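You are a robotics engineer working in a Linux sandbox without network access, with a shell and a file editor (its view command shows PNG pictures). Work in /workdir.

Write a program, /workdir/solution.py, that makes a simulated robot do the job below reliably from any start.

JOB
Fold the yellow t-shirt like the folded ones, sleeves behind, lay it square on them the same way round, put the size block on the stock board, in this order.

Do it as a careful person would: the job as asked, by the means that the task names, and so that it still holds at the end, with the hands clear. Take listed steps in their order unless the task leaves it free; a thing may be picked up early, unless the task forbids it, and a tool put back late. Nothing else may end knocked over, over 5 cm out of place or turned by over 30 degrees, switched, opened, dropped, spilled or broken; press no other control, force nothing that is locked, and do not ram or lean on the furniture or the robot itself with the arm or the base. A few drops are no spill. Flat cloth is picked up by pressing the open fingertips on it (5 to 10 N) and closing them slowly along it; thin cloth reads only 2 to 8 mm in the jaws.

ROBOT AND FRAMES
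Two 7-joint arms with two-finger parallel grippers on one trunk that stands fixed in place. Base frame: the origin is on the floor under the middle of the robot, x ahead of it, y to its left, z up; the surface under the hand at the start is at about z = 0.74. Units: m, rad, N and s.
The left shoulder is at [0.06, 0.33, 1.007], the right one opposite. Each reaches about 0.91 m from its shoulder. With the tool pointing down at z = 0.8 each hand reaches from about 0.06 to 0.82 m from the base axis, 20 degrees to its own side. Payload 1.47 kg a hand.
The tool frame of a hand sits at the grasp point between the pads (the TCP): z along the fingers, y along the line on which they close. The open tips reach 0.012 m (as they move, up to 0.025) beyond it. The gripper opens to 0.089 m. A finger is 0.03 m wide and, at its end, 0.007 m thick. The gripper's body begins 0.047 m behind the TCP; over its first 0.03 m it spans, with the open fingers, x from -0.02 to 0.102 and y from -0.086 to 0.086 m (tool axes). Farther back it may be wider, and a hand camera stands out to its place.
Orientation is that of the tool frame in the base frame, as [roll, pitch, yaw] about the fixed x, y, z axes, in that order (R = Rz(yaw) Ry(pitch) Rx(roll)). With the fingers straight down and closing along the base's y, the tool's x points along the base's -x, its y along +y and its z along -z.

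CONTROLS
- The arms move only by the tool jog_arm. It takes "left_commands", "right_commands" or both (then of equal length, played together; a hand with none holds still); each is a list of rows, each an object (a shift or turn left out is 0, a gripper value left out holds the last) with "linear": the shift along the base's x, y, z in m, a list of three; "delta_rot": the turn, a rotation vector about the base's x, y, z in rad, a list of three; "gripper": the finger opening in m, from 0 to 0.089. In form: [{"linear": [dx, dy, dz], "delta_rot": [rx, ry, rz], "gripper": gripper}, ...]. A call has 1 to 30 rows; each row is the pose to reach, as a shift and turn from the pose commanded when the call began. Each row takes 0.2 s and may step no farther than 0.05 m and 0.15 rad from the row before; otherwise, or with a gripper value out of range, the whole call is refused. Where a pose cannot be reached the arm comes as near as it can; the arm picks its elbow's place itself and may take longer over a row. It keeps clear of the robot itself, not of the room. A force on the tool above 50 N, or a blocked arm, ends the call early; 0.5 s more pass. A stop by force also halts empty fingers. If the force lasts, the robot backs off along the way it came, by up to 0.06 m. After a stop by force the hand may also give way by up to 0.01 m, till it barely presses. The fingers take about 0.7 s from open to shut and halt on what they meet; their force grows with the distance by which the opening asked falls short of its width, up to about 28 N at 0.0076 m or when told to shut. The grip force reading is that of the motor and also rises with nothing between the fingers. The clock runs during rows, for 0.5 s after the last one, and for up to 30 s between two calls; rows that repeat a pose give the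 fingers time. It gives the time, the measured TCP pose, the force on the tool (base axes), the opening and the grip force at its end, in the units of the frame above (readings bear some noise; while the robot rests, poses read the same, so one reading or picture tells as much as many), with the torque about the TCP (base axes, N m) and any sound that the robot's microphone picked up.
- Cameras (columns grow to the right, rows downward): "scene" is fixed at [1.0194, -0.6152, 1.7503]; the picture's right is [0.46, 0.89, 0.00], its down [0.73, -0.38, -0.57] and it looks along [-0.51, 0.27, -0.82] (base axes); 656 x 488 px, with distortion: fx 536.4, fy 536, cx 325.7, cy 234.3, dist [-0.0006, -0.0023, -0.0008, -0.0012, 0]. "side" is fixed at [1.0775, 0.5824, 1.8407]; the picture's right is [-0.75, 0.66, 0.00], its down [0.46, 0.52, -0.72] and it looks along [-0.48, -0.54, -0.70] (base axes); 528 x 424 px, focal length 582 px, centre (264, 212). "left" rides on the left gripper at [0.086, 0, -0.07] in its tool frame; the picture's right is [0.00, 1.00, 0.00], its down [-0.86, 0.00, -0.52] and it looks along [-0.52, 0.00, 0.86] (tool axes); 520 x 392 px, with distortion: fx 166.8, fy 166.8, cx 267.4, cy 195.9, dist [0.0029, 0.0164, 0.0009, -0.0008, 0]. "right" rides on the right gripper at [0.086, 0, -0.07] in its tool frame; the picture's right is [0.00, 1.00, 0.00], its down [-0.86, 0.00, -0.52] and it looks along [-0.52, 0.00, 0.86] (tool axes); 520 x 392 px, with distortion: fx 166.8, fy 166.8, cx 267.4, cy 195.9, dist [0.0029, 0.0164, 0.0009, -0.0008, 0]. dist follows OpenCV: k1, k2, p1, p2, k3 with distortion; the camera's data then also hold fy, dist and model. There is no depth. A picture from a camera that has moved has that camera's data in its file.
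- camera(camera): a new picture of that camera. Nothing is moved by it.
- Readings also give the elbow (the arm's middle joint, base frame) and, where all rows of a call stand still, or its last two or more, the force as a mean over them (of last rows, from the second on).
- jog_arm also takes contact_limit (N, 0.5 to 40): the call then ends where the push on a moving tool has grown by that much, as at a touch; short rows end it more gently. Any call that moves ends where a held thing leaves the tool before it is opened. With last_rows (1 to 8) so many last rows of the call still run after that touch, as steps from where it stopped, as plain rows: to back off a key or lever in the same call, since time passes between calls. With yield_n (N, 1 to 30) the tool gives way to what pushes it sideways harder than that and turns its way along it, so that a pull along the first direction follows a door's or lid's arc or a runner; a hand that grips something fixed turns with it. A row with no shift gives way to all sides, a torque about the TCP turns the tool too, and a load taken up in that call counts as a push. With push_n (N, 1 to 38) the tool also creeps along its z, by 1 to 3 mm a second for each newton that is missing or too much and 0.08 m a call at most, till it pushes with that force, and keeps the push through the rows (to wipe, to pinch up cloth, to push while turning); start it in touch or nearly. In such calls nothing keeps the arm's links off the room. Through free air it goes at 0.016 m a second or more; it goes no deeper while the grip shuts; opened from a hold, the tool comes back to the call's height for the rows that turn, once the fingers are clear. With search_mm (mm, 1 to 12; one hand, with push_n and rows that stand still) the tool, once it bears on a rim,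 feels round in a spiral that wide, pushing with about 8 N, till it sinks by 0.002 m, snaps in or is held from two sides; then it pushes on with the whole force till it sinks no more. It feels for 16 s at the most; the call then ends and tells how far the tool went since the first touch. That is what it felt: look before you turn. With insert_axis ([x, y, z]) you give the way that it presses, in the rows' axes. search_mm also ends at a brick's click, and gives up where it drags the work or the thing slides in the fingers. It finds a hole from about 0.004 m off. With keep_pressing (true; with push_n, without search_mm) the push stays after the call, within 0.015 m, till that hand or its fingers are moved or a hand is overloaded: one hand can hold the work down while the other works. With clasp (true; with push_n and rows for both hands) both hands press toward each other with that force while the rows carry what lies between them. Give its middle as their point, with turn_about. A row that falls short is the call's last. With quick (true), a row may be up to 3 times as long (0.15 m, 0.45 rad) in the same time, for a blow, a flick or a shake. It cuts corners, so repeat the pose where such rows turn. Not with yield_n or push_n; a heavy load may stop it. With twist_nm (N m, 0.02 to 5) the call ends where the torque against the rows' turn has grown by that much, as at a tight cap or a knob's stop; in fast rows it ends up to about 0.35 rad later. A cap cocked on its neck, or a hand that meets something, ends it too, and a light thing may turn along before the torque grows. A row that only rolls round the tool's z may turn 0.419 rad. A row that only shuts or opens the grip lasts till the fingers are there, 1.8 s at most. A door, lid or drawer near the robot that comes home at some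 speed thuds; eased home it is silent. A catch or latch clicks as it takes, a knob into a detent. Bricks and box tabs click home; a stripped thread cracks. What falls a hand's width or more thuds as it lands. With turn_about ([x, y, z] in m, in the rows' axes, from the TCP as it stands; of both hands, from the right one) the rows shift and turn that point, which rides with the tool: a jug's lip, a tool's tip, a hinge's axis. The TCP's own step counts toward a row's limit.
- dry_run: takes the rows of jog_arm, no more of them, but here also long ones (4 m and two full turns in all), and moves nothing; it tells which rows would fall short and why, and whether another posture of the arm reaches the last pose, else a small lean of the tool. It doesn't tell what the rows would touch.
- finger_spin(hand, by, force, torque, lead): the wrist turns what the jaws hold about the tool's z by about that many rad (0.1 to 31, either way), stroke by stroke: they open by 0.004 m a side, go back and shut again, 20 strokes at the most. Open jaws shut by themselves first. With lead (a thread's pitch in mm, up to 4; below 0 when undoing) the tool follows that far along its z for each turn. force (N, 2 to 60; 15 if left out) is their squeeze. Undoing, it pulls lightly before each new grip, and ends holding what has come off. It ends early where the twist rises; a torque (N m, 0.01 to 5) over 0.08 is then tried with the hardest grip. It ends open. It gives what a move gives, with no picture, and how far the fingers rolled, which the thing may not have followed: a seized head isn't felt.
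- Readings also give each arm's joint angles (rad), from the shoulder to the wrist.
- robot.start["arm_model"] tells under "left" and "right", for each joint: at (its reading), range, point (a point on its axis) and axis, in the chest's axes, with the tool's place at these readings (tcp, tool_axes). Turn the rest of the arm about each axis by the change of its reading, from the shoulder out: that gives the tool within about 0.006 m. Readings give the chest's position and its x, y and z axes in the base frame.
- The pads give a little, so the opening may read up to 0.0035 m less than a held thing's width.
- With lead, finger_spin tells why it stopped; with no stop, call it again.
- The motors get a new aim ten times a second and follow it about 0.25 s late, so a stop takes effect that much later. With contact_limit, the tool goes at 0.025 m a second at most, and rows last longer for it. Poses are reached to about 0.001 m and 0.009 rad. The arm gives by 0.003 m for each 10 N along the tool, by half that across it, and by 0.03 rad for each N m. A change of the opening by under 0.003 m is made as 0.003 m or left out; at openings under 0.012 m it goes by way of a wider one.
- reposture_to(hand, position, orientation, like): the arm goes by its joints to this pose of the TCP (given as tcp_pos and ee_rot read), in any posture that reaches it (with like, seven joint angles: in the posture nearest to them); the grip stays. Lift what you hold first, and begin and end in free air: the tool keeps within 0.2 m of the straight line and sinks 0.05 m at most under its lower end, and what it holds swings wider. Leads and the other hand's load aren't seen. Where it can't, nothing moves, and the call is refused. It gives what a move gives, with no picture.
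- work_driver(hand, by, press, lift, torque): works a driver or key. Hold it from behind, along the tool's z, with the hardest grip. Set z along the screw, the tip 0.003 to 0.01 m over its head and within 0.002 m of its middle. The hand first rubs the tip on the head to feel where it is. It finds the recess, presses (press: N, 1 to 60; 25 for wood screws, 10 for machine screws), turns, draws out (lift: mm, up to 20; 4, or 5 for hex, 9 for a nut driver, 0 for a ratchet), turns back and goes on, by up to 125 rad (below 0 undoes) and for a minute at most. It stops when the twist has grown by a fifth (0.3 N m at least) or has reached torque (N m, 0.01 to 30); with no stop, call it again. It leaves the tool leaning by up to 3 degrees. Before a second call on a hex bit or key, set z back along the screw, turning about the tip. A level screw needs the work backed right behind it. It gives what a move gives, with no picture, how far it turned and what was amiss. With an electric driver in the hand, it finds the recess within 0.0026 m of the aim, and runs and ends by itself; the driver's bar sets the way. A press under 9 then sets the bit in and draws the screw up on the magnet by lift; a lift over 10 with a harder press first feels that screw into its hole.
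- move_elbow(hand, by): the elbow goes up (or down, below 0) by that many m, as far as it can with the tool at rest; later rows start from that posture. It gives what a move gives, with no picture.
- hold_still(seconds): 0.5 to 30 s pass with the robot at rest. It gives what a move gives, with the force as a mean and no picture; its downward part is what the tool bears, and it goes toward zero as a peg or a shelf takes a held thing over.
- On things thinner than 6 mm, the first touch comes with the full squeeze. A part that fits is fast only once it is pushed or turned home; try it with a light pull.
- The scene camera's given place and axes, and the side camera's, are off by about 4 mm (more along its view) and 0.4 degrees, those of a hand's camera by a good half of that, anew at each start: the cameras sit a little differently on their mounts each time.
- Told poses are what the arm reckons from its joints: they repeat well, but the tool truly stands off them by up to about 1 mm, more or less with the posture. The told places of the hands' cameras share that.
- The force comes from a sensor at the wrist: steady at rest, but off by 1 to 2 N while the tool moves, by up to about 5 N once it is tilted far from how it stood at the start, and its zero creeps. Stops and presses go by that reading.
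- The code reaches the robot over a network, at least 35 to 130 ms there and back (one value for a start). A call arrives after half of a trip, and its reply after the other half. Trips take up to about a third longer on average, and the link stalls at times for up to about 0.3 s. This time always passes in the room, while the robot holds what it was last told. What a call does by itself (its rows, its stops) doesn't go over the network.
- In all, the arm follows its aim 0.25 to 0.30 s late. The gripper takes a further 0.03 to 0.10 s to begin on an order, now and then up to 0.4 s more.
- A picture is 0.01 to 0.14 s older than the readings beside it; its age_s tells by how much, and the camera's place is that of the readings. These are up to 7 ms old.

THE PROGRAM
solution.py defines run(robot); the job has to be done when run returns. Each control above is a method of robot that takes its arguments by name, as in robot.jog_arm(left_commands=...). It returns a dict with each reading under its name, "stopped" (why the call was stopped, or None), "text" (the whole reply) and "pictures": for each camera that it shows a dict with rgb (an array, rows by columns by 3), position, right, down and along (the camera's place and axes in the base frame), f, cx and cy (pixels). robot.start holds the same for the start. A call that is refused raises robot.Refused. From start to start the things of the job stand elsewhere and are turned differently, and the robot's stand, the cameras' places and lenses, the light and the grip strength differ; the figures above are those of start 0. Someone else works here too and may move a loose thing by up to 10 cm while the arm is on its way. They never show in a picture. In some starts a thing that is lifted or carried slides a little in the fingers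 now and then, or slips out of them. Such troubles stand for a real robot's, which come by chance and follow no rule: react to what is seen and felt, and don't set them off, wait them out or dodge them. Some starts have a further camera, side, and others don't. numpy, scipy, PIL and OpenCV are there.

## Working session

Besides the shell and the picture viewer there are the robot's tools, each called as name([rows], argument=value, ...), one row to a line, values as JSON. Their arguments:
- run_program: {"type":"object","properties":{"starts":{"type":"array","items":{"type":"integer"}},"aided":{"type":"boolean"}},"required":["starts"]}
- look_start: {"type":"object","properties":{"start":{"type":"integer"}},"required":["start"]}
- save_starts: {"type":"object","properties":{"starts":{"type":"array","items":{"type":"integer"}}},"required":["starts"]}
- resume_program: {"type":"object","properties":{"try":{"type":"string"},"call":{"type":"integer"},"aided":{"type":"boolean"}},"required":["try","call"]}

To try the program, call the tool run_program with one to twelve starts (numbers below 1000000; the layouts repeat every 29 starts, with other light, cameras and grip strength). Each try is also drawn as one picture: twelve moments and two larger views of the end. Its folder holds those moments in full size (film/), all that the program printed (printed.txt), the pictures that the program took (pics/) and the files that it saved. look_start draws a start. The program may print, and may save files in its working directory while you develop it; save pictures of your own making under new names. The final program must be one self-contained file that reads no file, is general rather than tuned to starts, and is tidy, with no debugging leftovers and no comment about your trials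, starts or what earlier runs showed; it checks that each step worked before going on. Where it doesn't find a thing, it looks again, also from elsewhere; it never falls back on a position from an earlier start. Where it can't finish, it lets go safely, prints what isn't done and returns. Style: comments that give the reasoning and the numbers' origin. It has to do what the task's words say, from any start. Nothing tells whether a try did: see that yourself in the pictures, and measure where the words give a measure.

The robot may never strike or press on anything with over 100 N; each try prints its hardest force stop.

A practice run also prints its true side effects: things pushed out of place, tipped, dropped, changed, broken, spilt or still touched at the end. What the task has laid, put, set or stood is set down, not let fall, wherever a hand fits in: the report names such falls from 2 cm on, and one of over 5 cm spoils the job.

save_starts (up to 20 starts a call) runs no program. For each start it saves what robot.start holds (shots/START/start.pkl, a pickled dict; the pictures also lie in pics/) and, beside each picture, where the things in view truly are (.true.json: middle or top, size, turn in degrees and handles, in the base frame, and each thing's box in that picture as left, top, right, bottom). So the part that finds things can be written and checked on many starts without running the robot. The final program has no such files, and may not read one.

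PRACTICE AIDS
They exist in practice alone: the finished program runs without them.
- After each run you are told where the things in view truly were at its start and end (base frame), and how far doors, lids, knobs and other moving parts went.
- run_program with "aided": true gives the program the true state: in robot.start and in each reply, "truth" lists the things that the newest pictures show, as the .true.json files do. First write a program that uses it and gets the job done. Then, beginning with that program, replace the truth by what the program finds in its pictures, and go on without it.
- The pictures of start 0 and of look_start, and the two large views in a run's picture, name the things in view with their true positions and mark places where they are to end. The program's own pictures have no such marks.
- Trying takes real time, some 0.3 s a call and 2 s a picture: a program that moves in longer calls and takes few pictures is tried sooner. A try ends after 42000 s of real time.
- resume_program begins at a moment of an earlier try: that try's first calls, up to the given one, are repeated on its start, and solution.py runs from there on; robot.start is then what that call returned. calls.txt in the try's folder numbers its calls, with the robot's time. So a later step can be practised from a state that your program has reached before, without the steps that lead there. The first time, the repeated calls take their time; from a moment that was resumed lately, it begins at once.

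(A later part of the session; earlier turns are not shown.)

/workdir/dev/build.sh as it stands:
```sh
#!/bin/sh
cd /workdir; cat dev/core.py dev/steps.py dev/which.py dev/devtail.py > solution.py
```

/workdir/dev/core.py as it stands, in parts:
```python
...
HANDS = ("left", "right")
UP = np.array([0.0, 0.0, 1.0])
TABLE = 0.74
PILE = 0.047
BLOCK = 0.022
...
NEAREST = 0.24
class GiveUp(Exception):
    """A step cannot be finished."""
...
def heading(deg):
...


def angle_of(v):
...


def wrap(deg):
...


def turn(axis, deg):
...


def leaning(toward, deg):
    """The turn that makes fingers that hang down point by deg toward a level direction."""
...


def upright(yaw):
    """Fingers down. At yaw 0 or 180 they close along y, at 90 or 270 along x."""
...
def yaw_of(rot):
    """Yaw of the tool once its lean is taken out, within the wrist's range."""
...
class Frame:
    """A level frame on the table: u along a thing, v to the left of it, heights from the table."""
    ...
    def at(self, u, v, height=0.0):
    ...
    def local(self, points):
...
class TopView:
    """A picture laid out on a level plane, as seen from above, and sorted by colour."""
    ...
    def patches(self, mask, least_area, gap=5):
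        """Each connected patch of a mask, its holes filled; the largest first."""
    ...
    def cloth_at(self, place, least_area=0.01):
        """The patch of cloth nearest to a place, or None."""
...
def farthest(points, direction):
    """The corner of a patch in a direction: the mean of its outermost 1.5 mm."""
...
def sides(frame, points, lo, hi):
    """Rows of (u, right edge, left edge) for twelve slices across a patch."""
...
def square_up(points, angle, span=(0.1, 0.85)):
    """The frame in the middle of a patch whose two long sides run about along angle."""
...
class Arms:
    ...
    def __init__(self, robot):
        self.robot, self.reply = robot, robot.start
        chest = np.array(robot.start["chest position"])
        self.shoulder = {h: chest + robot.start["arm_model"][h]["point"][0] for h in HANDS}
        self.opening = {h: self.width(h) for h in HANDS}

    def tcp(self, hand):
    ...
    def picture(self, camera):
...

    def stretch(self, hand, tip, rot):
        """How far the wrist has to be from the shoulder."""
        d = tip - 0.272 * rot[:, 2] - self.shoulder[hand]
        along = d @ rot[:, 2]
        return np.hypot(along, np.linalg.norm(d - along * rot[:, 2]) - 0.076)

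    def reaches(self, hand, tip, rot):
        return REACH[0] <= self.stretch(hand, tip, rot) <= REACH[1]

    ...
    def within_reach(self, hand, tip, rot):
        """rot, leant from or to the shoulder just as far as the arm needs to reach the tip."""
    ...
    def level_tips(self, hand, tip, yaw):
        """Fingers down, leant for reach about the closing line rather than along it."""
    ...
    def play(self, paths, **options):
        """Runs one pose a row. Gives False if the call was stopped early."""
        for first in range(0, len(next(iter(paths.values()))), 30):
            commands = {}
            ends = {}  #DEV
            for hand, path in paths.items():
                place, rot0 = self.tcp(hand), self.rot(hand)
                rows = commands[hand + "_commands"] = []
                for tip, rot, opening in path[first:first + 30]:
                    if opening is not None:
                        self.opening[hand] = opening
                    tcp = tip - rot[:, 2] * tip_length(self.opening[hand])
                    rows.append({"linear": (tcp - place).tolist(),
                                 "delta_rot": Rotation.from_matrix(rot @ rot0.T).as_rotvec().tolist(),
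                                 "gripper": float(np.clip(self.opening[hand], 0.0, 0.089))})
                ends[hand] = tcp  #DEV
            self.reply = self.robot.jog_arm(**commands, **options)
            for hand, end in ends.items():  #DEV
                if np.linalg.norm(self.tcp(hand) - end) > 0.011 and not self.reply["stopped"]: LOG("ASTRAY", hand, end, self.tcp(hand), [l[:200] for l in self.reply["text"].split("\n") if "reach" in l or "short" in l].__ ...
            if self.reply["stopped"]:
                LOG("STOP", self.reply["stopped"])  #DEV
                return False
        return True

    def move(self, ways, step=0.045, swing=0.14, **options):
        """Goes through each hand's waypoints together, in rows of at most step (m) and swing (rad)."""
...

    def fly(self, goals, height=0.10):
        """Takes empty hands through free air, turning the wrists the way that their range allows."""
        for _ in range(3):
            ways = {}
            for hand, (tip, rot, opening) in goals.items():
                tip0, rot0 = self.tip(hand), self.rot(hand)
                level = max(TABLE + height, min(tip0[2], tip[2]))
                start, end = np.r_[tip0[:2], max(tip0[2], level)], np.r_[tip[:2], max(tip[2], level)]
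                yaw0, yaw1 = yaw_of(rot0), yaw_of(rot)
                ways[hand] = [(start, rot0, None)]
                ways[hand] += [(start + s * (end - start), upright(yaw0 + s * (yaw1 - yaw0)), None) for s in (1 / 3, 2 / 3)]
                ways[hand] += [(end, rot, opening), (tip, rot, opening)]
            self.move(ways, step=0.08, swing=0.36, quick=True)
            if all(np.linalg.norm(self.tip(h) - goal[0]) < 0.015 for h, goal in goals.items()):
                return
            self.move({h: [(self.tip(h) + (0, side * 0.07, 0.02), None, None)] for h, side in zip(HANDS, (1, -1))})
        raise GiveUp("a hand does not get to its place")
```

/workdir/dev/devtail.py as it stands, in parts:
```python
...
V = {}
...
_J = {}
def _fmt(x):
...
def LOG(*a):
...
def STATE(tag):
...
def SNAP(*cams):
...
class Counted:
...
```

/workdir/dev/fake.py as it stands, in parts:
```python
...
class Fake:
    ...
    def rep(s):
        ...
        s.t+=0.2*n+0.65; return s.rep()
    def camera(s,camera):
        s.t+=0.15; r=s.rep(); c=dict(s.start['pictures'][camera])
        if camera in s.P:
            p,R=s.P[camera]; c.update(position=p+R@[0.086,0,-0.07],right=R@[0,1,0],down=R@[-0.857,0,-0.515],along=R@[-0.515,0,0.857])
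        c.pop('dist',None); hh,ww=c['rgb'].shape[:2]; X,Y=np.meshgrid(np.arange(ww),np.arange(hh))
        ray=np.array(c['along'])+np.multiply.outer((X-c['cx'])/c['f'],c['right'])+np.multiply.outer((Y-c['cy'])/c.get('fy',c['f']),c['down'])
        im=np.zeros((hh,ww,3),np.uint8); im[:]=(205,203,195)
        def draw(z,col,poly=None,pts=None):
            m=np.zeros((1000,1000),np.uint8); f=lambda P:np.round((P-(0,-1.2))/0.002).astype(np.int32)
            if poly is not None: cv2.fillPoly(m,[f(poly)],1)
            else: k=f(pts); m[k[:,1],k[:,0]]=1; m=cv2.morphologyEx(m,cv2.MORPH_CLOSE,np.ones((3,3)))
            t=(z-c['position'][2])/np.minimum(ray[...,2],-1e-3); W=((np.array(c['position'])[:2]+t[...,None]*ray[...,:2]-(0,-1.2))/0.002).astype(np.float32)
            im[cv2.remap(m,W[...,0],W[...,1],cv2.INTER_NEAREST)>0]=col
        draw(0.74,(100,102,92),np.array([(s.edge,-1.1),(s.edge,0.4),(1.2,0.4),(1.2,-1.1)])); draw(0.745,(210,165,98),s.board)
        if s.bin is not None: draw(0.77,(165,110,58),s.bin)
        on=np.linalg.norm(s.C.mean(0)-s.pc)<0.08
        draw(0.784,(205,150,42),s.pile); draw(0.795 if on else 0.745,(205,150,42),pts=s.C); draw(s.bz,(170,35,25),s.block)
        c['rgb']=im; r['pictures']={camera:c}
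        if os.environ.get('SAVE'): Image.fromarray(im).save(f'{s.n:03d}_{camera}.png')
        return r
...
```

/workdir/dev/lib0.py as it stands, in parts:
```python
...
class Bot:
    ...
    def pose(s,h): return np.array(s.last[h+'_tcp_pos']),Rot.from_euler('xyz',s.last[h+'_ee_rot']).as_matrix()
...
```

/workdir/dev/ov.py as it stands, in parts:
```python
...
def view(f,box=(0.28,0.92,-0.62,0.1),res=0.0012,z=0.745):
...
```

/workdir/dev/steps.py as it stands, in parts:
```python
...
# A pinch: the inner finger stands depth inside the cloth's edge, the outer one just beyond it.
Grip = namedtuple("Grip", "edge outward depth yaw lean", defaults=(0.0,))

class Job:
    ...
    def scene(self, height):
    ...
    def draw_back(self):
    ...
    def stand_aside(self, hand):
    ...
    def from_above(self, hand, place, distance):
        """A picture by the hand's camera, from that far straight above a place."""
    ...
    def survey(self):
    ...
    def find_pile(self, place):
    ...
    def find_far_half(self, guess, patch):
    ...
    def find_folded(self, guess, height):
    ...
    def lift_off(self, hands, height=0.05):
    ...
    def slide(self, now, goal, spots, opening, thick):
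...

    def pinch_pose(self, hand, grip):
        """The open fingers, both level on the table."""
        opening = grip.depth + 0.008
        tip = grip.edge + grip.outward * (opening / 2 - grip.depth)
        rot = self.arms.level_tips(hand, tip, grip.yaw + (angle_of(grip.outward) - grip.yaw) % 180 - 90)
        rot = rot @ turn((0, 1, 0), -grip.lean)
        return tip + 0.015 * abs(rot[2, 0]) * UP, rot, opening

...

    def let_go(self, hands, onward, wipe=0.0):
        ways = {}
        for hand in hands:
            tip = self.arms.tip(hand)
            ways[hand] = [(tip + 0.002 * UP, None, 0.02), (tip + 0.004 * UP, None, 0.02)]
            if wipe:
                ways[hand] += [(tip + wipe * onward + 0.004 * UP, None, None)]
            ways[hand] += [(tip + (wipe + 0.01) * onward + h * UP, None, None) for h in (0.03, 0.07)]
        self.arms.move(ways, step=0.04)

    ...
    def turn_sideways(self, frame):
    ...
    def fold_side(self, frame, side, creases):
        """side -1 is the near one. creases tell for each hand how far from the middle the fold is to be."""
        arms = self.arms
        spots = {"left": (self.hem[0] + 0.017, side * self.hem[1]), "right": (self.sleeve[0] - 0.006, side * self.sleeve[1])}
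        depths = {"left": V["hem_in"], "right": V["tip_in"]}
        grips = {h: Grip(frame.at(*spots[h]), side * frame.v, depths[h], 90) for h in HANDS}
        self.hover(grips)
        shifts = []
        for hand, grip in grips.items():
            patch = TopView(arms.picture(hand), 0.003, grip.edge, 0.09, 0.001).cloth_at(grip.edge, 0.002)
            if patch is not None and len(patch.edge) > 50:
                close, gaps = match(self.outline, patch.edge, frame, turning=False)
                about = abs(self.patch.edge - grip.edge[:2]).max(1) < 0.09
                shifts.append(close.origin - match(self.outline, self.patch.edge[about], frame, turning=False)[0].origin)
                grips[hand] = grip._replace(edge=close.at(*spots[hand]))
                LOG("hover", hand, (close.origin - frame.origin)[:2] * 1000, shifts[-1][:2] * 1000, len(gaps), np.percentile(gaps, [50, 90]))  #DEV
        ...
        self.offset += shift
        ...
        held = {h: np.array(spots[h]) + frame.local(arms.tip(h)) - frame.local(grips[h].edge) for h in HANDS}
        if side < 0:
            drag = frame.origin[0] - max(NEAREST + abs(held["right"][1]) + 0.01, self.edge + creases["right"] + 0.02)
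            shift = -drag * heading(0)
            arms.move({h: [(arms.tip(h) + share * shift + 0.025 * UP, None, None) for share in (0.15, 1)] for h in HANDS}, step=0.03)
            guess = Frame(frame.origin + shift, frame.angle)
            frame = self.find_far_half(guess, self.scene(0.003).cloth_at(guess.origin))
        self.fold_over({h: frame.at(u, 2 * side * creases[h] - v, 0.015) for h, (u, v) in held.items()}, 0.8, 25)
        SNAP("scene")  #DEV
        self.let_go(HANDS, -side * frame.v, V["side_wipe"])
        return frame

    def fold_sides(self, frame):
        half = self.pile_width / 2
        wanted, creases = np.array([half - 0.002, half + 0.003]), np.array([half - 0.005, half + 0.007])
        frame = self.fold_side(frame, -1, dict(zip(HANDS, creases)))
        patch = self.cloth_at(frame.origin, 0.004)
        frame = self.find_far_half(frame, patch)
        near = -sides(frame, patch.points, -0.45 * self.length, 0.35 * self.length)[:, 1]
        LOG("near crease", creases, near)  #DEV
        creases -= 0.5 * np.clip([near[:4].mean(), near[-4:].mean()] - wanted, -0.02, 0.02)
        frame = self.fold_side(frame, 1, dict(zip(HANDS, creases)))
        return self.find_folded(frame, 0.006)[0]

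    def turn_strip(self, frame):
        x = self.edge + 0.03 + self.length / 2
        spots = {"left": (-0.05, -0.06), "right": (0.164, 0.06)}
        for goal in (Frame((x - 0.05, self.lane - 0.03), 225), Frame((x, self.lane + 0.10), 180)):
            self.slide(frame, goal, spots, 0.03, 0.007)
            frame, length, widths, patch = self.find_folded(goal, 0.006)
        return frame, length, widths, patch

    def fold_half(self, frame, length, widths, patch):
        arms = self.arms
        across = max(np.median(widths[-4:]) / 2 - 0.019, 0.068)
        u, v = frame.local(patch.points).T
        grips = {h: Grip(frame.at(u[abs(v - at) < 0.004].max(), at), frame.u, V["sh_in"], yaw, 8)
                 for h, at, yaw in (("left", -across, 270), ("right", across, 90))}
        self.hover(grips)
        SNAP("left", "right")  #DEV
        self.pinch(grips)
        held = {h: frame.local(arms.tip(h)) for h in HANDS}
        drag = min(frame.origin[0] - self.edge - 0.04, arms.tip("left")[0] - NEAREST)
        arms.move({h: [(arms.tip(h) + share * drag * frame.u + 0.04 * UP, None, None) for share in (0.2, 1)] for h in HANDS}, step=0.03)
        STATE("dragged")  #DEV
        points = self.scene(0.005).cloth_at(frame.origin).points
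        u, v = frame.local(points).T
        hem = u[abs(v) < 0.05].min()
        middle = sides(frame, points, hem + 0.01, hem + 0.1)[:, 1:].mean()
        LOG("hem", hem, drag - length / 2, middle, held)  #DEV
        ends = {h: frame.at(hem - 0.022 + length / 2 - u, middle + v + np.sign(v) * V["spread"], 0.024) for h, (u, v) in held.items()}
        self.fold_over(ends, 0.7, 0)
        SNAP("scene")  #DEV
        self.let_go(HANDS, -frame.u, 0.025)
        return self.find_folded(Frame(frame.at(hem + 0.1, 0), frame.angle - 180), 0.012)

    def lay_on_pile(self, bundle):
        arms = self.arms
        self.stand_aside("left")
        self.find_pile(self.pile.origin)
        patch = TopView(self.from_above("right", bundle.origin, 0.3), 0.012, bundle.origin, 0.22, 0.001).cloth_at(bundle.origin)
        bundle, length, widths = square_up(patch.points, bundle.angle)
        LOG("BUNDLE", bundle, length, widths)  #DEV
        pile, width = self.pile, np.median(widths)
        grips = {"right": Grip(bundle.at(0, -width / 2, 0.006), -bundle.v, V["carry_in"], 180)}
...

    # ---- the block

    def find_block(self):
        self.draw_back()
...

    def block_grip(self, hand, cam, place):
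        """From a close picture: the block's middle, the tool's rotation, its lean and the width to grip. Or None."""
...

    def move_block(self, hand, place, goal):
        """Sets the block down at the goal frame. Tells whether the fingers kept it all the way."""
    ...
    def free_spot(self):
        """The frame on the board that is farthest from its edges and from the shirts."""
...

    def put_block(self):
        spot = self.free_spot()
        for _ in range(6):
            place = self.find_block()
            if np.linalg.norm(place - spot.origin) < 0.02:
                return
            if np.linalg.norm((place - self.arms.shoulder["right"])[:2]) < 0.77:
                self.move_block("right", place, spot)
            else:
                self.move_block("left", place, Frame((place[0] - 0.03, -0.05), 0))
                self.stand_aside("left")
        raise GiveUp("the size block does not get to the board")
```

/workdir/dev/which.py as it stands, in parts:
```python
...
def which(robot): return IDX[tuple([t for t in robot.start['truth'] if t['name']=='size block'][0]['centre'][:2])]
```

```bash
cd /workdir; cp dev/steps.py dev/steps_008.py; cp dev/core.py dev/core_008.py; python3 - <<'E'
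import re
p='dev/core.py'; s=open(p).read()
s=s.replace('''        self.opening = {h: self.width(h) for h in HANDS}
''','''        self.mirror = {h: np.sign(robot.start["arm_model"][h]["axis"][0][2]) for h in HANDS}
        self.opening = {h: self.width(h) for h in HANDS}
''')
s=s.replace('''            for hand, end in ends.items():  #DEV
''','''            JOINTS(self)  #DEV
            for hand, end in ends.items():  #DEV
''')
s=s.replace('''    def fly(self, goals, height=0.10):
        """Takes empty hands through free air, turning the wrists the way that their range allows."""
        for _ in range(3):
            ways = {}
''','''    def crooked(self, hand):
        """Whether the elbow has swung far out of the arm's plane or the wrist has turned over."""
        joints = self.reply[hand + "_joint angles"]
        bearing = self.mirror[hand] * np.radians(angle_of(self.outward(hand, self.tcp(hand))))
        return abs(joints[0] - bearing) > 1.5 or abs(joints[4]) > 1.3 or joints[5] < 0.3

    def straighten(self, hand):
        """Brings the arm back to its plain posture, elbow up, high over the table."""
        tip = self.tip(hand)
        self.move({hand: [(np.r_[tip[:2], max(tip[2], TABLE + 0.16)], None, None)]})
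        outward, side = self.outward(hand, tip), self.mirror[hand]
        yaw = angle_of(outward) + np.clip((yaw_of(self.rot(hand)) - angle_of(outward)) % 360, 30, 330)
        place = np.r_[(self.shoulder[hand] + 0.42 * outward)[:2], TABLE + 0.22]
        like = [side * np.radians(angle_of(outward)), 0, 0, 1.9, 0, 1.2, side * np.radians(angle_of(outward) + 180 - yaw)]
        try:
            self.reply = self.robot.reposture_to(hand=hand, position=place.tolist(), like=[float(q) for q in like],
                                                 orientation=Rotation.from_matrix(upright(yaw)).as_euler("xyz").tolist())
            LOG("REPOSTURE", hand, like, self.reply[hand + "_joint angles"], self.reply["stopped"])  #DEV
        except self.robot.Refused as refusal:
            LOG("REPOSTURE refused", hand, str(refusal)[:300])  #DEV
            pass

    def fly(self, goals, height=0.10):
        """Takes empty hands through free air, turning the wrists the way that their range allows."""
        for attempt in range(3):
            for hand in filter(self.crooked, goals):
                self.straighten(hand)
            ways = {}
''')
s=s.replace('''            if all(np.linalg.norm(self.tip(h) - goal[0]) < 0.015 for h, goal in goals.items()):
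                return
            self.move({h: [(self.tip(h) + (0, side * 0.07, 0.02), None, None)] for h, side in zip(HANDS, (1, -1))})
''','''            if any(np.linalg.norm(self.tip(h) - goal[0]) > 0.015 for h, goal in goals.items()):
                self.move({h: [(self.tip(h) + (0, side * 0.07, 0.02), None, None)] for h, side in zip(HANDS, (1, -1))})
            elif attempt or not any(map(self.crooked, goals)):
                return
''')
open(p,'w').write(s)

p='dev/steps.py'; s=open(p).read()
s=s.replace('''Grip = namedtuple("Grip", "edge outward depth yaw lean", defaults=(0.0,))''','''Grip = namedtuple("Grip", "edge outward depth yaw thick lean", defaults=(0.002, 0.0))''')
a=s.index('    def pinch_pose('); b=s.index('    def let_go(')
s=s[:a]+'''    def pinch_path(self, hand, grip):
        """Poses from open to shut: the inner finger stays where it is, the outer one runs along the table."""
        opening = grip.depth + 0.008
        inner = grip.edge - grip.depth * grip.outward
        rot = self.arms.level_tips(hand, inner + grip.outward * opening / 2, grip.yaw + (angle_of(grip.outward) - grip.yaw) % 180 - 90)
        rot = rot @ turn((0, 1, 0), -grip.lean)
        inner = inner + (grip.thick + 0.015 * abs(rot[2, 0])) * UP
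        path = []
        for gap in np.linspace(opening, 0, int(grip.depth / 0.008) + 3):
            tilt = leaning(-grip.outward, min(57 * (grip.thick - 0.002) / (gap + 0.007), 22))
            path.append((inner + tilt @ grip.outward * max(gap, 0.004) / 2, tilt @ rot, gap))
        return path

    def hover(self, grips):
        poses = {h: self.pinch_path(h, grip)[0] for h, grip in grips.items()}
        self.arms.fly({h: (tip + 0.06 * UP, rot, opening) for h, (tip, rot, opening) in poses.items()})

    def empty(self, hands):
        return [h for h in hands if self.arms.width(h) < 0.0012]

    def pinch(self, grips, push=6):
        arms = self.arms
        for _ in range(4):
            paths = {h: self.pinch_path(h, grip) for h, grip in grips.items()}
            arms.move({h: [(p[0][0] + z * UP, *p[0][1:]) for z in (0.02, 0.003)] for h, p in paths.items()}, step=0.03)
            rows = max(map(len, paths.values())) + 2
            arms.play({h: p[:1] * (rows - len(p)) + p for h, p in paths.items()}, push_n=push)
            STATE("pinched")  #DEV
            grips = {h: grips[h]._replace(depth=grips[h].depth + 0.006) for h in self.empty(grips)}
            if not grips:
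                return
            self.lift_off(grips, 0.02)
        raise GiveUp("the fingers get no hold of the cloth")

    def drag(self, shift, lift):
        """Pulls the held cloth along the table. Tells whether both hands kept it."""
        arms = self.arms
        arms.move({h: [(arms.tip(h) + share * shift + lift * UP, None, None) for share in (0.2, 1)] for h in HANDS}, step=0.03)
        STATE("dragged")  #DEV
        return not arms.reply["stopped"] and not self.empty(HANDS)

    def fold_over(self, ends, rise, tilt):
        """Carries the held cloth along an arc. If a hand loses it early, the other one lays it back."""
        arms, ways = self.arms, {}
        count = int(max(np.linalg.norm(end - arms.tip(h)) for h, end in ends.items()) / 0.024) + 1
        for hand, end in ends.items():
            start, rot = arms.tip(hand), arms.rot(hand)
            final = leaning(heading(angle_of(start - end)), tilt[0]) @ upright(yaw_of(rot)) @ turn((0, 1, 0), -tilt[1])
            spin = Rotation.from_matrix(arms.within_reach(hand, end, final) @ rot.T).as_rotvec()
            ways[hand] = []
            for t in np.linspace(0, 1, count + 1):
                tip = start + (end - start) * (t + np.sin(np.pi * t / 2) ** 2) / 2
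                tip[2] += rise * np.linalg.norm(end - start) / 2 * np.sin(np.pi * t)
                ways[hand].append((tip, Rotation.from_rotvec(t * spin).as_matrix() @ rot, None))
        done = arms.move({h: way[1:] for h, way in ways.items()})
        STATE("folded over")  #DEV
        if not done:
            row = int(np.argmin([np.linalg.norm(pose[0] - arms.tip("left")) for pose in ways["left"]]))
            done = row > 0.88 * count
            arms.move({h: way[row:] if done else way[row::-1] for h, way in ways.items()})
        return done

'''+s[b:]

a=s.index('        if side < 0:\n            drag ='); b=s.index('    def turn_strip(')
s=s[:a]+'''        if side < 0:
            shift = heading(180) * (frame.origin[0] - max(NEAREST + abs(held["right"][1]) + 0.01, self.edge + creases["right"] + 0.02))
            if not self.drag(shift, 0.025):
                self.let_go(HANDS, side * frame.v)
                return frame, False
            guess = Frame(frame.origin + shift, frame.angle)
            frame = self.find_far_half(guess, self.scene(0.003).cloth_at(guess.origin))
        done = self.fold_over({h: frame.at(u, 2 * side * creases[h] - v, 0.015) for h, (u, v) in held.items()}, 0.8, (25, 0))
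        self.let_go(HANDS, (-side if done else side) * frame.v, V["side_wipe"])
        return frame, done

    def fold_sides(self, frame):
        half = self.pile_width / 2
        wanted, creases = np.array([half + 0.001, half + 0.003]), np.array([half - 0.003, half + 0.007])
        for _ in range(3):
            frame, done = self.fold_side(self.turn_sideways(frame), -1, dict(zip(HANDS, creases)))
            patch = self.cloth_at(frame.origin, 0.004)
            frame = self.find_far_half(frame, patch)
            if done:
                break
        else:
            raise GiveUp("the first side does not stay in the fingers")
        near = -sides(frame, patch.points, -0.45 * self.length, 0.35 * self.length)[:, 1]
        LOG("near crease", creases, near)  #DEV
        creases -= 0.5 * np.clip([near[:4].mean(), near[-4:].mean()] - wanted, -0.02, 0.02)
        for _ in range(3):
            frame, done = self.fold_side(frame, 1, dict(zip(HANDS, creases)))
            if done:
                return self.find_folded(frame, 0.006)[0]
            frame = self.find_far_half(frame, self.cloth_at(frame.origin, 0.004))
        raise GiveUp("the second side does not stay in the fingers")

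'''+s[b:]

a=s.index('    def turn_strip('); b=s.index('    # ---- the block')
s=s[:a]+'''    def turn_strip(self, frame):
        x = self.edge + 0.03 + self.length / 2
        spots = {"left": (-0.05, -0.06), "right": (0.164, 0.06)}
        goals = [Frame((x - 0.05, self.lane - 0.03), 225), Frame((x, self.lane + 0.10), 180)]
        for goal in goals[abs(wrap(frame.angle - 180)) < 45:]:
            self.slide(frame, goal, spots, 0.03, 0.007)
            frame, _, _, patch = self.find_folded(goal, 0.006)
        return frame, patch

    def shoulder_grips(self, frame, corners):
        middle, half = (corners["right"][1] + corners["left"][1]) / 2, (corners["right"][1] - corners["left"][1]) / 2
        return {h: Grip(frame.at(corners[h][0] + 0.006, middle + side * max(half - 0.019, 0.068)), frame.u,
                        V["sh_in"] + 0.006, 180 - 90 * side, V["sh_thick"], 8) for h, side in zip(HANDS, (-1, 1))}

    def fold_half(self, frame, patch):
        arms = self.arms
        toward = {"left": (0.6, -1), "right": (0.6, 1)}
        rough = {h: farthest(frame.local(patch.points), toward[h])[:2] for h in HANDS}
        self.hover(self.shoulder_grips(frame, rough))
        corners = dict(rough)
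        for hand in HANDS:
            place = frame.at(*rough[hand])
            close = TopView(arms.picture(hand), 0.004, place, 0.05, 0.001).cloth_at(place, 0.0005)
            if close is not None:
                corners[hand] = farthest(frame.local(close.points), toward[hand])[:2]
        du, dv = np.mean([corners[h] - rough[h] for h in HANDS], 0)
        self.offset += du * frame.u + dv * frame.v
        LOG("shoulders", rough, corners)  #DEV
        self.pinch(self.shoulder_grips(frame, corners))
        held = {h: frame.local(arms.tip(h)) for h in HANDS}
        drag = min(frame.origin[0] - self.edge - 0.04, min(arms.tip(h)[0] for h in HANDS) - NEAREST)
        if not self.drag(drag * frame.u, 0.04):
            self.let_go(HANDS, frame.u)
            return frame, False
        points = self.scene(0.005).cloth_at(frame.origin).points
        u, v = frame.local(points).T
        hem = u[abs(v) < 0.05].min()
        middle = sides(frame, points, hem + 0.01, hem + 0.1)[:, 1:].mean()
        shoulders = np.mean(list(corners.values()), 0)
        LOG("hem", hem, middle, shoulders, held)  #DEV
        ends = {h: frame.at(hem + shoulders[0] - u, middle + v - shoulders[1] + np.sign(v) * 0.002, 0.024) for h, (u, v) in held.items()}
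        done = self.fold_over(ends, 0.7, (0, 8))
        self.let_go(HANDS, -frame.u if done else frame.u, 0.028)
        return Frame(frame.at(hem + 0.1, 0), frame.angle - 180) if done else frame, done

    def make_bundle(self, frame):
        for _ in range(3):
            frame, done = self.fold_half(*self.turn_strip(frame))
            frame = self.find_folded(frame, 0.012)[0]
            if done:
                return frame
        raise GiveUp("the shoulders do not stay in the fingers")

    def lay_on_pile(self, bundle):
        arms = self.arms
        self.stand_aside("left")
        self.find_pile(self.pile.origin)
        patch = TopView(self.from_above("right", bundle.origin, 0.3), 0.012, bundle.origin, 0.22, 0.001).cloth_at(bundle.origin)
        bundle, length, widths = square_up(patch.points, bundle.angle)
        LOG("BUNDLE", bundle, length, widths)  #DEV
        pile, width = self.pile, np.median(widths)
        grips = {"right": Grip(bundle.at(0, -width / 2), -bundle.v, V["carry_in"], 180, 0.010)}
        self.hover(grips)
        self.pinch(grips, 8)
        u, v = bundle.local(arms.tip("right")) - (0, 0.010)
        low = PILE + 0.016
        rot = upright(180 + pile.angle)

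        def over(rise):
            return pile.at(u, v + 0.9 * max(rise - 0.005, 0), low + rise)

        rim = self.pile_width / 2
        way = [bundle.at(u, v, 0.04), pile.at(u, rim + 0.12, 0.055), pile.at(u, rim + 0.01, low + V["cross"]), over(V["hang"])]
        arms.move({"right": [(p, r, None) for p, r in zip(way, (None, rot, rot, rot))][:3]}, step=0.028)
        SNAP("scene")  #DEV
        arms.move({"right": [(way[3], rot, None)]}, step=0.025)
        SNAP("scene")  #DEV
        arms.move({"right": [(over(0.005), rot, None), (over(0), rot, None)]}, step=0.02)
        STATE("laid")  #DEV
        tip = arms.tip("right")
        out = -pile.v * 0.018
        arms.move({"right": [(tip + 0.002 * UP + 0.6 * out, None, 0.025), (tip + 0.004 * UP + out, None, 0.04), (tip + 0.004 * UP + out, None, 0.04),
                             (tip + 1.5 * out + 0.03 * UP, None, None), (tip + 1.5 * out + 0.08 * UP, None, None)]})
        patch = TopView(self.from_above("right", pile.origin, 0.36), PILE + 0.012, pile.origin, 0.25, 0.001).cloth_at(pile.origin)
        top, length, widths = square_up(patch.points, pile.angle)
        LOG("ON PILE", pile.local(top.origin), top.angle - pile.angle, length, widths)  #DEV

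'''+s[b:]

a=s.index('    def find_block('); b=s.index('    def block_grip(')
s=s[:a]+'''    def block_in(self, view):
        found = [p for p in view.patches(view.red, 0.0007) if p.area < 0.005 and p.points[:, 0].mean() > self.edge]
        return np.r_[found[0].points.mean(0), TABLE] if found else None

    def find_block(self):
        self.draw_back()
        place = self.block_in(self.scene(0.012))
        for hand, y in (("right", self.pile.origin[1] + 0.1), ("right", self.lane + 0.15), ("left", self.lane + 0.45)):
            if place is None:
                above = np.array([self.edge + 0.15, y, TABLE])
                place = self.block_in(TopView(self.from_above(hand, above, 0.42), 0.012, above, 0.35, 0.002))
                self.stand_aside(hand)
        if place is None:
            raise GiveUp("the size block is not to be seen")
        return place

'''+s[b:]
a=s.index('    def put_block(')
s=s[:a]+'''    def put_block(self):
        spot = self.free_spot()
        for _ in range(6):
            place = self.find_block()
            if np.linalg.norm((place - self.arms.shoulder["right"])[:2]) > 0.77:
                self.move_block("left", place, Frame((place[0] - 0.03, -0.05), 0))
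                self.stand_aside("left")
            elif self.move_block("right", place, spot):
                place = self.block_in(TopView(self.from_above("right", spot.origin, 0.28), BLOCK, spot.origin, 0.15))
                LOG("block now", place)  #DEV
                if place is not None and np.linalg.norm(place - spot.origin) < 0.018:
                    return
        raise GiveUp("the size block does not get to the board")

'''
s=s.replace('''        depths = {"left": V["hem_in"], "right": V["tip_in"]}
''','''        depths = {"left": 0.031, "right": 0.030}
''')
open(p,'w').write(s)

p='dev/devtail.py'; s=open(p).read()
a=s.index('ORDER =')
s=s[:a]+'''def JOINTS(A):
    with open("joints.txt", "a") as f: f.write("%d " % _J["r"].n + " ".join("%s %s y%d %s" % (h[0], _fmt(A.tip(h)), yaw_of(A.rot(h)), np.round(A.reply[h + "_joint angles"], 1).tolist()) for h in HANDS) + "\\n")

ORDER = [13, 3, 7, 19, 11, 18, 26, 10, 2, 5, 20, 21]
def run(robot):
    import os
    i = which(robot); k = ORDER.index(i) if i in ORDER else 0
    V.update(side_wipe=(0.0, 0.02)[k // 6], sh_in=(0.034, 0.042)[k // 2 % 2], sh_thick=(0.005, 0.007)[k % 2],
             cross=(0.03, 0.06)[k % 2], hang=(0.05, 0.06, 0.08, 0.09)[k % 4], carry_in=(0.034, 0.042)[k // 4 % 2])
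    _J["r"] = robot = Counted(robot); _J["job"] = job = Job(robot); LOG(i, os.getcwd(), " ".join("%s=%g" % x for x in V.items()))
    try:
        job.lay_on_pile(job.make_bundle(job.fold_sides(job.survey())))
        job.put_block(); job.stand_aside("right"); SNAP("side")
    except Exception:
        LOG(traceback.format_exc())
    LOG("end real", time.time() - _T0)
'''
open(p,'w').write(s)

p='dev/fake.py'; s=open(p).read()
s=s.replace('''    def camera(s,camera):''','''    def reposture_to(s,hand,position,orientation,like):
        R=Rot.from_euler('xyz',orientation).as_matrix(); s.q[hand],e=s.arm[hand].ik(np.array(position),R,np.array(like)); s.P[hand]=(np.array(position),R)
        print('   FAKE: reposture',hand,np.round(like,2),np.round(s.q[hand],2),round(e,4)); s.t+=3; return s.rep()
    def camera(s,camera):''')
open(p,'w').write(s)
E
sh dev/build.sh; python3 dev/fake.py 13 26 10; cut -c1-170 /tmp/fake/10/log.txt | tail -22
```

```text
== start 13
   FAKE: reposture right [-0.17  0.    0.    1.9   0.    1.2   1.4 ] [-0.17 -0.15 -0.    2.23  0.    1.07  1.4 ] 0.0
   sim time 77 calls 54 cloth-pile [-0.02  0.51]
== start 26
   FAKE: reposture right [-0.43  0.    0.    1.9   0.    1.2   1.14] [-0.43 -0.15  0.    2.23  0.    1.07  1.14] 0.0
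   sim time 78 calls 54 cloth-pile [-0.018  0.51 ]
== start 10
   FAKE: reposture right [-0.44  0.    0.    1.9   0.    1.2   1.14] [-0.44 -0.15  0.    2.23 -0.    1.07  1.14] 0.0
   FAKE: block left at [ 0.401 -0.82 ] 0.76
   sim time 142 calls 95 cloth-pile [-0.001 -0.009]
[33 46s] folded over l [0.534,-0.181,0.755] F[0, 0, 0] w0.0030 r [0.455,-0.5,0.755] F[0, 0, 0] w0.0030
[36 52s] REPOSTURE right [-0.435,0.0,0.0,1.9,0.0,1.2,1.136] [-0.435,-0.155,0.0,2.23,-0.0,1.067,1.137] None
[38 54s] folded F(0.480,-0.390,-90.1) F(0.481,-0.390,-90.4) 0.453 [0.192,0.194,0.196,0.196,0.2,0.2,0.202,0.202,0.206,0.206,0.208,0.21]
[44 63s] folded F(0.504,-0.385,225.0) F(0.503,-0.384,225.1) 0.454 [0.194,0.197,0.198,0.198,0.199,0.201,0.204,0.205,0.206,0.209,0.208,0.212]
[50 73s] folded F(0.554,-0.255,180.0) F(0.553,-0.254,180.1) 0.454 [0.194,0.196,0.198,0.196,0.198,0.2,0.204,0.204,0.206,0.208,0.208,0.208]
[53 76s] shoulders {'left': '[0.199,-0.105]', 'right': '[0.198,0.104]'} {'left': '[0.201,-0.105]', 'right': '[0.201,0.105]'}
[55 80s] pinched l [0.392,-0.167,0.748] F[0, 0, 0] w0.0030 r [0.392,-0.34,0.748] F[0, 0, 0] w0.0030
[56 83s] dragged l [0.24,-0.168,0.788] F[0, 0, 0] w0.0030 r [0.24,-0.34,0.788] F[0, 0, 0] w0.0030
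[57 83s] hem -0.071 0.001 [0.201,-0.0] {'left': '[0.161,-0.086]', 'right': '[0.161,0.086]'}
[58 86s] folded over l [0.584,-0.166,0.764] F[0, 0, 0] w0.0030 r [0.584,-0.342,0.764] F[0, 0, 0] w0.0030
[61 91s] folded F(0.524,-0.254,0.1) F(0.536,-0.255,0.3) 0.241 [0.2,0.202,0.202,0.202,0.202,0.206,0.208,0.206,0.206,0.206,0.208,0.21]
[64 96s] pile F(0.561,-0.804,6.9) 0.239 0.195
[66 99s] BUNDLE F(0.532,-0.254,0.2) 0.237 [0.199,0.2,0.201,0.201,0.2,0.204,0.205,0.204,0.204,0.205,0.207,0.208]
[69 104s] pinched l [0.33,0.363,0.96] F[0, 0, 0] w0.0200 r [0.532,-0.316,0.749] F[0, 0, 0] w0.0030
[74 112s] laid l [0.33,0.363,0.96] F[0, 0, 0] w0.0200 r [0.57,-0.875,0.803] F[0, 0, 0] w0.0030
[77 116s] ON PILE [-0.001,-0.01] -0.187 0.240 [0.201,0.202,0.202,0.205,0.204,0.206,0.205,0.208,0.208,0.208,0.21,0.212]
[79 118s] spot F(0.401,-0.820,6.9) 0.041 [-0.162,0.003]
[83 124s] block [0.441,0.012,0.74] [31.381,52.095] 7.125 [[0.007,20.0],[0.005,20.0]]
[88 129s] block gripped l [0.33,0.363,0.96] F[0, 0, 0] w0.0200 r [0.441,0.012,0.749] F[0, 0, 0] w0.0290
[90 136s] block set l [0.33,0.363,0.96] F[0, 0, 0] w0.0200 r [0.401,-0.82,0.747] F[0, 0, 0] w0.0290
[93 140s] block now [0.401,-0.82,0.74]
[95 142s] end real 4.042
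```

```bash
cd /workdir; tail -12 /tmp/fake/13/log.txt | cut -c1-200; sed -n 18,30p /tmp/fake/13/joints.txt
```

```text
    ~~~~~~~~~^^^^^^^^^^^^^^^^^^^^^^^^^^^^^^^^^^^^^^^^^^^^^^^^^^^^^^^^^^^^^^^^^^^^^^^^^
  File "/workdir/solution.py", line 307, in play
    self.reply = self.robot.jog_arm(**commands, **options)
                 ~~~~~~~~~~~~~~~~~~^^^^^^^^^^^^^^^^^^^^^^^
  File "/workdir/solution.py", line 848, in call
    out = getattr(s.r, k)(**kw); s.n += 1; s.clock = out.get("clock", s.clock); return out
  File "/workdir/dev/fake.py", line 44, in jog_arm
    assert np.linalg.norm(p-pl)<=0.05001*k,('step',h,np.linalg.norm(p-pl)); assert Rot.from_matrix(R@Rl.T).magnitude()<=0.1501*k,('turn',h)
                                                                                   ^^^^^^^^^^^^^^^^^^^^^^^^^^^^^^^^^^^^^^^^^^^^^
AssertionError: ('turn', 'left')

[54 77s] end real 2.395
26 l [0.36,-0.081,0.92] y90 [0.9, 0.2, 0.0, 1.9, -0.0, 1.1, -0.6] r [0.36,-0.397,0.92] y90 [-0.2, -0.5, -0.0, 2.6, -0.0, 1.1, 1.4]
28 l [0.637,-0.081,0.802] y90 [0.6, 1.1, -0.0, 0.8, 0.0, 1.3, -1.0] r [0.73,-0.397,0.802] y90 [-0.1, 0.9, 0.0, 1.2, -0.0, 1.1, 1.5]
31 l [0.638,-0.081,0.745] y90 [0.6, 1.1, -0.0, 0.8, 0.0, 1.2, -1.0] r [0.73,-0.396,0.745] y90 [-0.1, 0.9, 0.0, 1.2, -0.0, 1.0, 1.5]
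32 l [0.62,-0.081,0.742] y90 [0.6, 1.1, -0.0, 1.0, 0.0, 1.1, -0.9] r [0.713,-0.396,0.742] y90 [-0.1, 0.9, 0.0, 1.3, -0.0, 0.9, 1.5]
33 l [0.536,-0.081,0.755] y90 [1.0, 0.6, -0.2, 1.9, -0.5, 0.4, -0.3] r [0.457,-0.396,0.755] y90 [0.1, 0.1, -0.1, 2.6, 1.9, 0.0, -0.3]
34 l [0.526,-0.081,0.825] y90 [0.9, 0.5, -0.1, 1.9, -0.5, 0.5, -0.4] r [0.447,-0.397,0.825] y90 [-0.2, -0.2, 0.1, 2.9, 0.6, 0.1, 0.9]
35 l [0.526,-0.081,0.825] y90 [0.9, 0.5, -0.1, 1.9, -0.5, 0.5, -0.4] r [0.447,-0.397,0.9] y90 [-0.3, -0.5, 0.1, 2.8, 0.3, 0.4, 1.1]
37 l [0.36,-0.081,0.92] y90 [0.9, 0.1, 0.1, 1.9, -0.0, 1.1, -0.6] r [0.36,-0.397,0.92] y90 [-0.2, -0.5, -0.0, 2.6, -0.0, 1.1, 1.4]
39 l [0.423,-0.238,0.788] y149 [1.0, 0.8, -0.0, 1.2, 0.0, 1.0, 0.5] r [0.543,-0.452,0.787] y186 [-0.2, 0.3, -0.0, 2.1, 0.0, 0.7, -0.4]
40 l [0.423,-0.238,0.749] y149 [1.0, 0.9, -0.0, 1.3, 0.0, 0.9, 0.5] r [0.543,-0.452,0.748] y186 [-0.2, 0.4, -0.0, 2.1, 0.0, 0.6, -0.4]
41 l [0.542,-0.207,0.748] y105 [0.8, 1.2, 0.0, 0.8, -0.0, 1.2, -0.5] r [0.476,-0.443,0.747] y141 [-0.2, 0.2, -0.1, 2.4, 0.0, 0.5, 0.4]
42 l [0.542,-0.207,0.778] y105 [0.8, 1.1, 0.0, 0.8, -0.0, 1.2, -0.5] r [0.476,-0.443,0.777] y141 [-0.2, 0.2, -0.1, 2.4, 0.0, 0.6, 0.4]
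43 l [0.36,-0.175,0.92] y105 [1.0, 0.4, 0.0, 1.6, -0.0, 1.2, -0.3] r [0.36,-0.475,0.92] y141 [-0.4, -0.4, -0.1, 2.5, -0.0, 1.1, 0.3]
```

```bash
cd /workdir; python3 - <<'E'
p='dev/core.py'; s=open(p).read()
a=s.index('    def stretch('); b=s.index('    def reaches(')
s=s[:a]+'''    def wrist(self, hand, tip, rot):
        """The wrist as seen from the shoulder: along the fingers, and across them."""
        d = tip - 0.272 * rot[:, 2] - self.shoulder[hand]
        along = d @ rot[:, 2]
        return along, np.linalg.norm(d - along * rot[:, 2]) - 0.076

    def stretch(self, hand, tip, rot):
        return np.hypot(*self.wrist(hand, tip, rot))

    def wrist_bent(self, hand, tip, rot):
        """rot, leant to the shoulder so far that forearm and fingers are not in line."""
        for deg in range(45):
            leant = leaning(-self.outward(hand, tip), deg) @ rot
            along, across = self.wrist(hand, tip, leant)
            span = np.hypot(along, across)
            forearm = np.arccos(np.clip((0.351 ** 2 + span ** 2 - 0.298 ** 2) / (2 * 0.351 * span), -1, 1))
            if np.degrees(np.arctan2(across, along) - forearm) - 12.7 > 14:
                break
        return leant

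'''+s[b:]
s=s.replace("joints[5] < 0.3","joints[5] < 0.1")
open(p,'w').write(s)
p='dev/steps.py'; s=open(p).read()
s=s.replace('''        path = []
        for gap in np.linspace(opening, 0, int(grip.depth / 0.008) + 3):
            tilt = leaning(-grip.outward, min(57 * (grip.thick - 0.002) / (gap + 0.007), 22))
            path.append((inner + tilt @ grip.outward * max(gap, 0.004) / 2, tilt @ rot, gap))
''','''        level = np.degrees((grip.thick - 0.002) / (opening + 0.007))
        path = []
        for shut in np.linspace(0, 1, int(grip.depth / 0.008) + 3):
            gap = opening * (1 - shut)
            tilted = self.arms.wrist_bent(hand, inner, leaning(-grip.outward, level * (1 + 1.5 * shut)) @ rot)
            path.append((inner + tilted @ rot.T @ grip.outward * max(gap, 0.004) / 2, tilted, gap))
''')
s=s.replace('''arms.within_reach(hand, end, final) @ rot.T''','''arms.within_reach(hand, end, arms.wrist_bent(hand, end, final)) @ rot.T''')
open(p,'w').write(s)
E
sh dev/build.sh; python3 dev/fake.py 13 26 10 2; for s in 13 26 10 2; do tail -2 /tmp/fake/$s/log.txt | cut -c1-100; python3 - <<E
import re
m=[]
for l in open('/tmp/fake/$s/joints.txt'):
    q=eval(re.findall(r'\[[^\]]*\]',l)[3]); 
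    if q[5]<0.35 or abs(q[4])>0.9: print('   ',l.split()[0],l[l.index(' r '):].strip())
E
done
```

```text
== start 13
   FAKE: block left at [ 0.455 -0.669] 0.76
   sim time 136 calls 93 cloth-pile [-0.    -0.009]
== start 26
   FAKE: block left at [ 0.455 -0.771] 0.76
   sim time 138 calls 93 cloth-pile [ 0.001 -0.009]
== start 10
   FAKE: block left at [ 0.401 -0.82 ] 0.76
   sim time 138 calls 93 cloth-pile [-0.002 -0.009]
== start 2
   FAKE: block left at [ 0.505 -0.571] 0.76
   sim time 138 calls 93 cloth-pile [-0.001 -0.009]
[91 134s] block now [0.455,-0.669,0.74]
[93 136s] end real 3.950
    33 r [0.457,-0.396,0.755] y89 [-0.2, 0.1, 0.0, 2.6, 0.3, 0.3, 1.2]
    52 r [0.407,-0.24,0.749] y90 [0.2, 0.0, 0.0, 2.7, 0.4, 0.3, 1.4]
    53 r [0.429,-0.24,0.747] y90 [0.2, 0.1, 0.0, 2.7, 0.4, 0.3, 1.4]
    88 r [0.455,-0.669,0.747] y180 [-0.8, 0.4, 0.0, 2.2, 0.7, 0.3, -1.4]
[91 136s] block now [0.455,-0.771,0.74]
[93 138s] end real 3.702
    33 r [0.456,-0.498,0.755] y88 [-0.5, 0.2, 0.1, 2.5, 0.5, 0.3, 0.7]
    53 r [0.438,-0.34,0.747] y90 [-0.1, 0.1, 0.0, 2.7, 0.5, 0.3, 1.1]
[91 136s] block now [0.401,-0.82,0.74]
[93 138s] end real 3.846
    33 r [0.455,-0.5,0.755] y88 [-0.5, 0.2, 0.1, 2.5, 0.5, 0.3, 0.7]
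    52 r [0.366,-0.34,0.75] y90 [-0.0, -0.1, -0.0, 2.9, 0.4, 0.3, 1.1]
    53 r [0.392,-0.34,0.749] y90 [-0.0, -0.1, -0.0, 2.8, 0.5, 0.3, 1.0]
[91 136s] block now [0.505,-0.571,0.74]
[93 138s] end real 3.763
    33 r [0.496,-0.297,0.755] y90 [0.1, 0.2, -0.0, 2.5, -0.1, 0.3, 1.8]
    53 r [0.483,-0.14,0.747] y90 [0.4, 0.3, 0.0, 2.4, 0.3, 0.3, 1.7]
    87 r [0.505,-0.571,0.767] y180 [-0.5, 0.3, -0.0, 2.3, 0.7, 0.3, -1.2]
    88 r [0.505,-0.571,0.747] y180 [-0.5, 0.3, 0.1, 2.3, 0.8, 0.2, -1.2]
    89 r [0.495,-0.571,0.807] y180 [-0.5, 0.2, -0.0, 2.4, 0.6, 0.3, -1.1]
```

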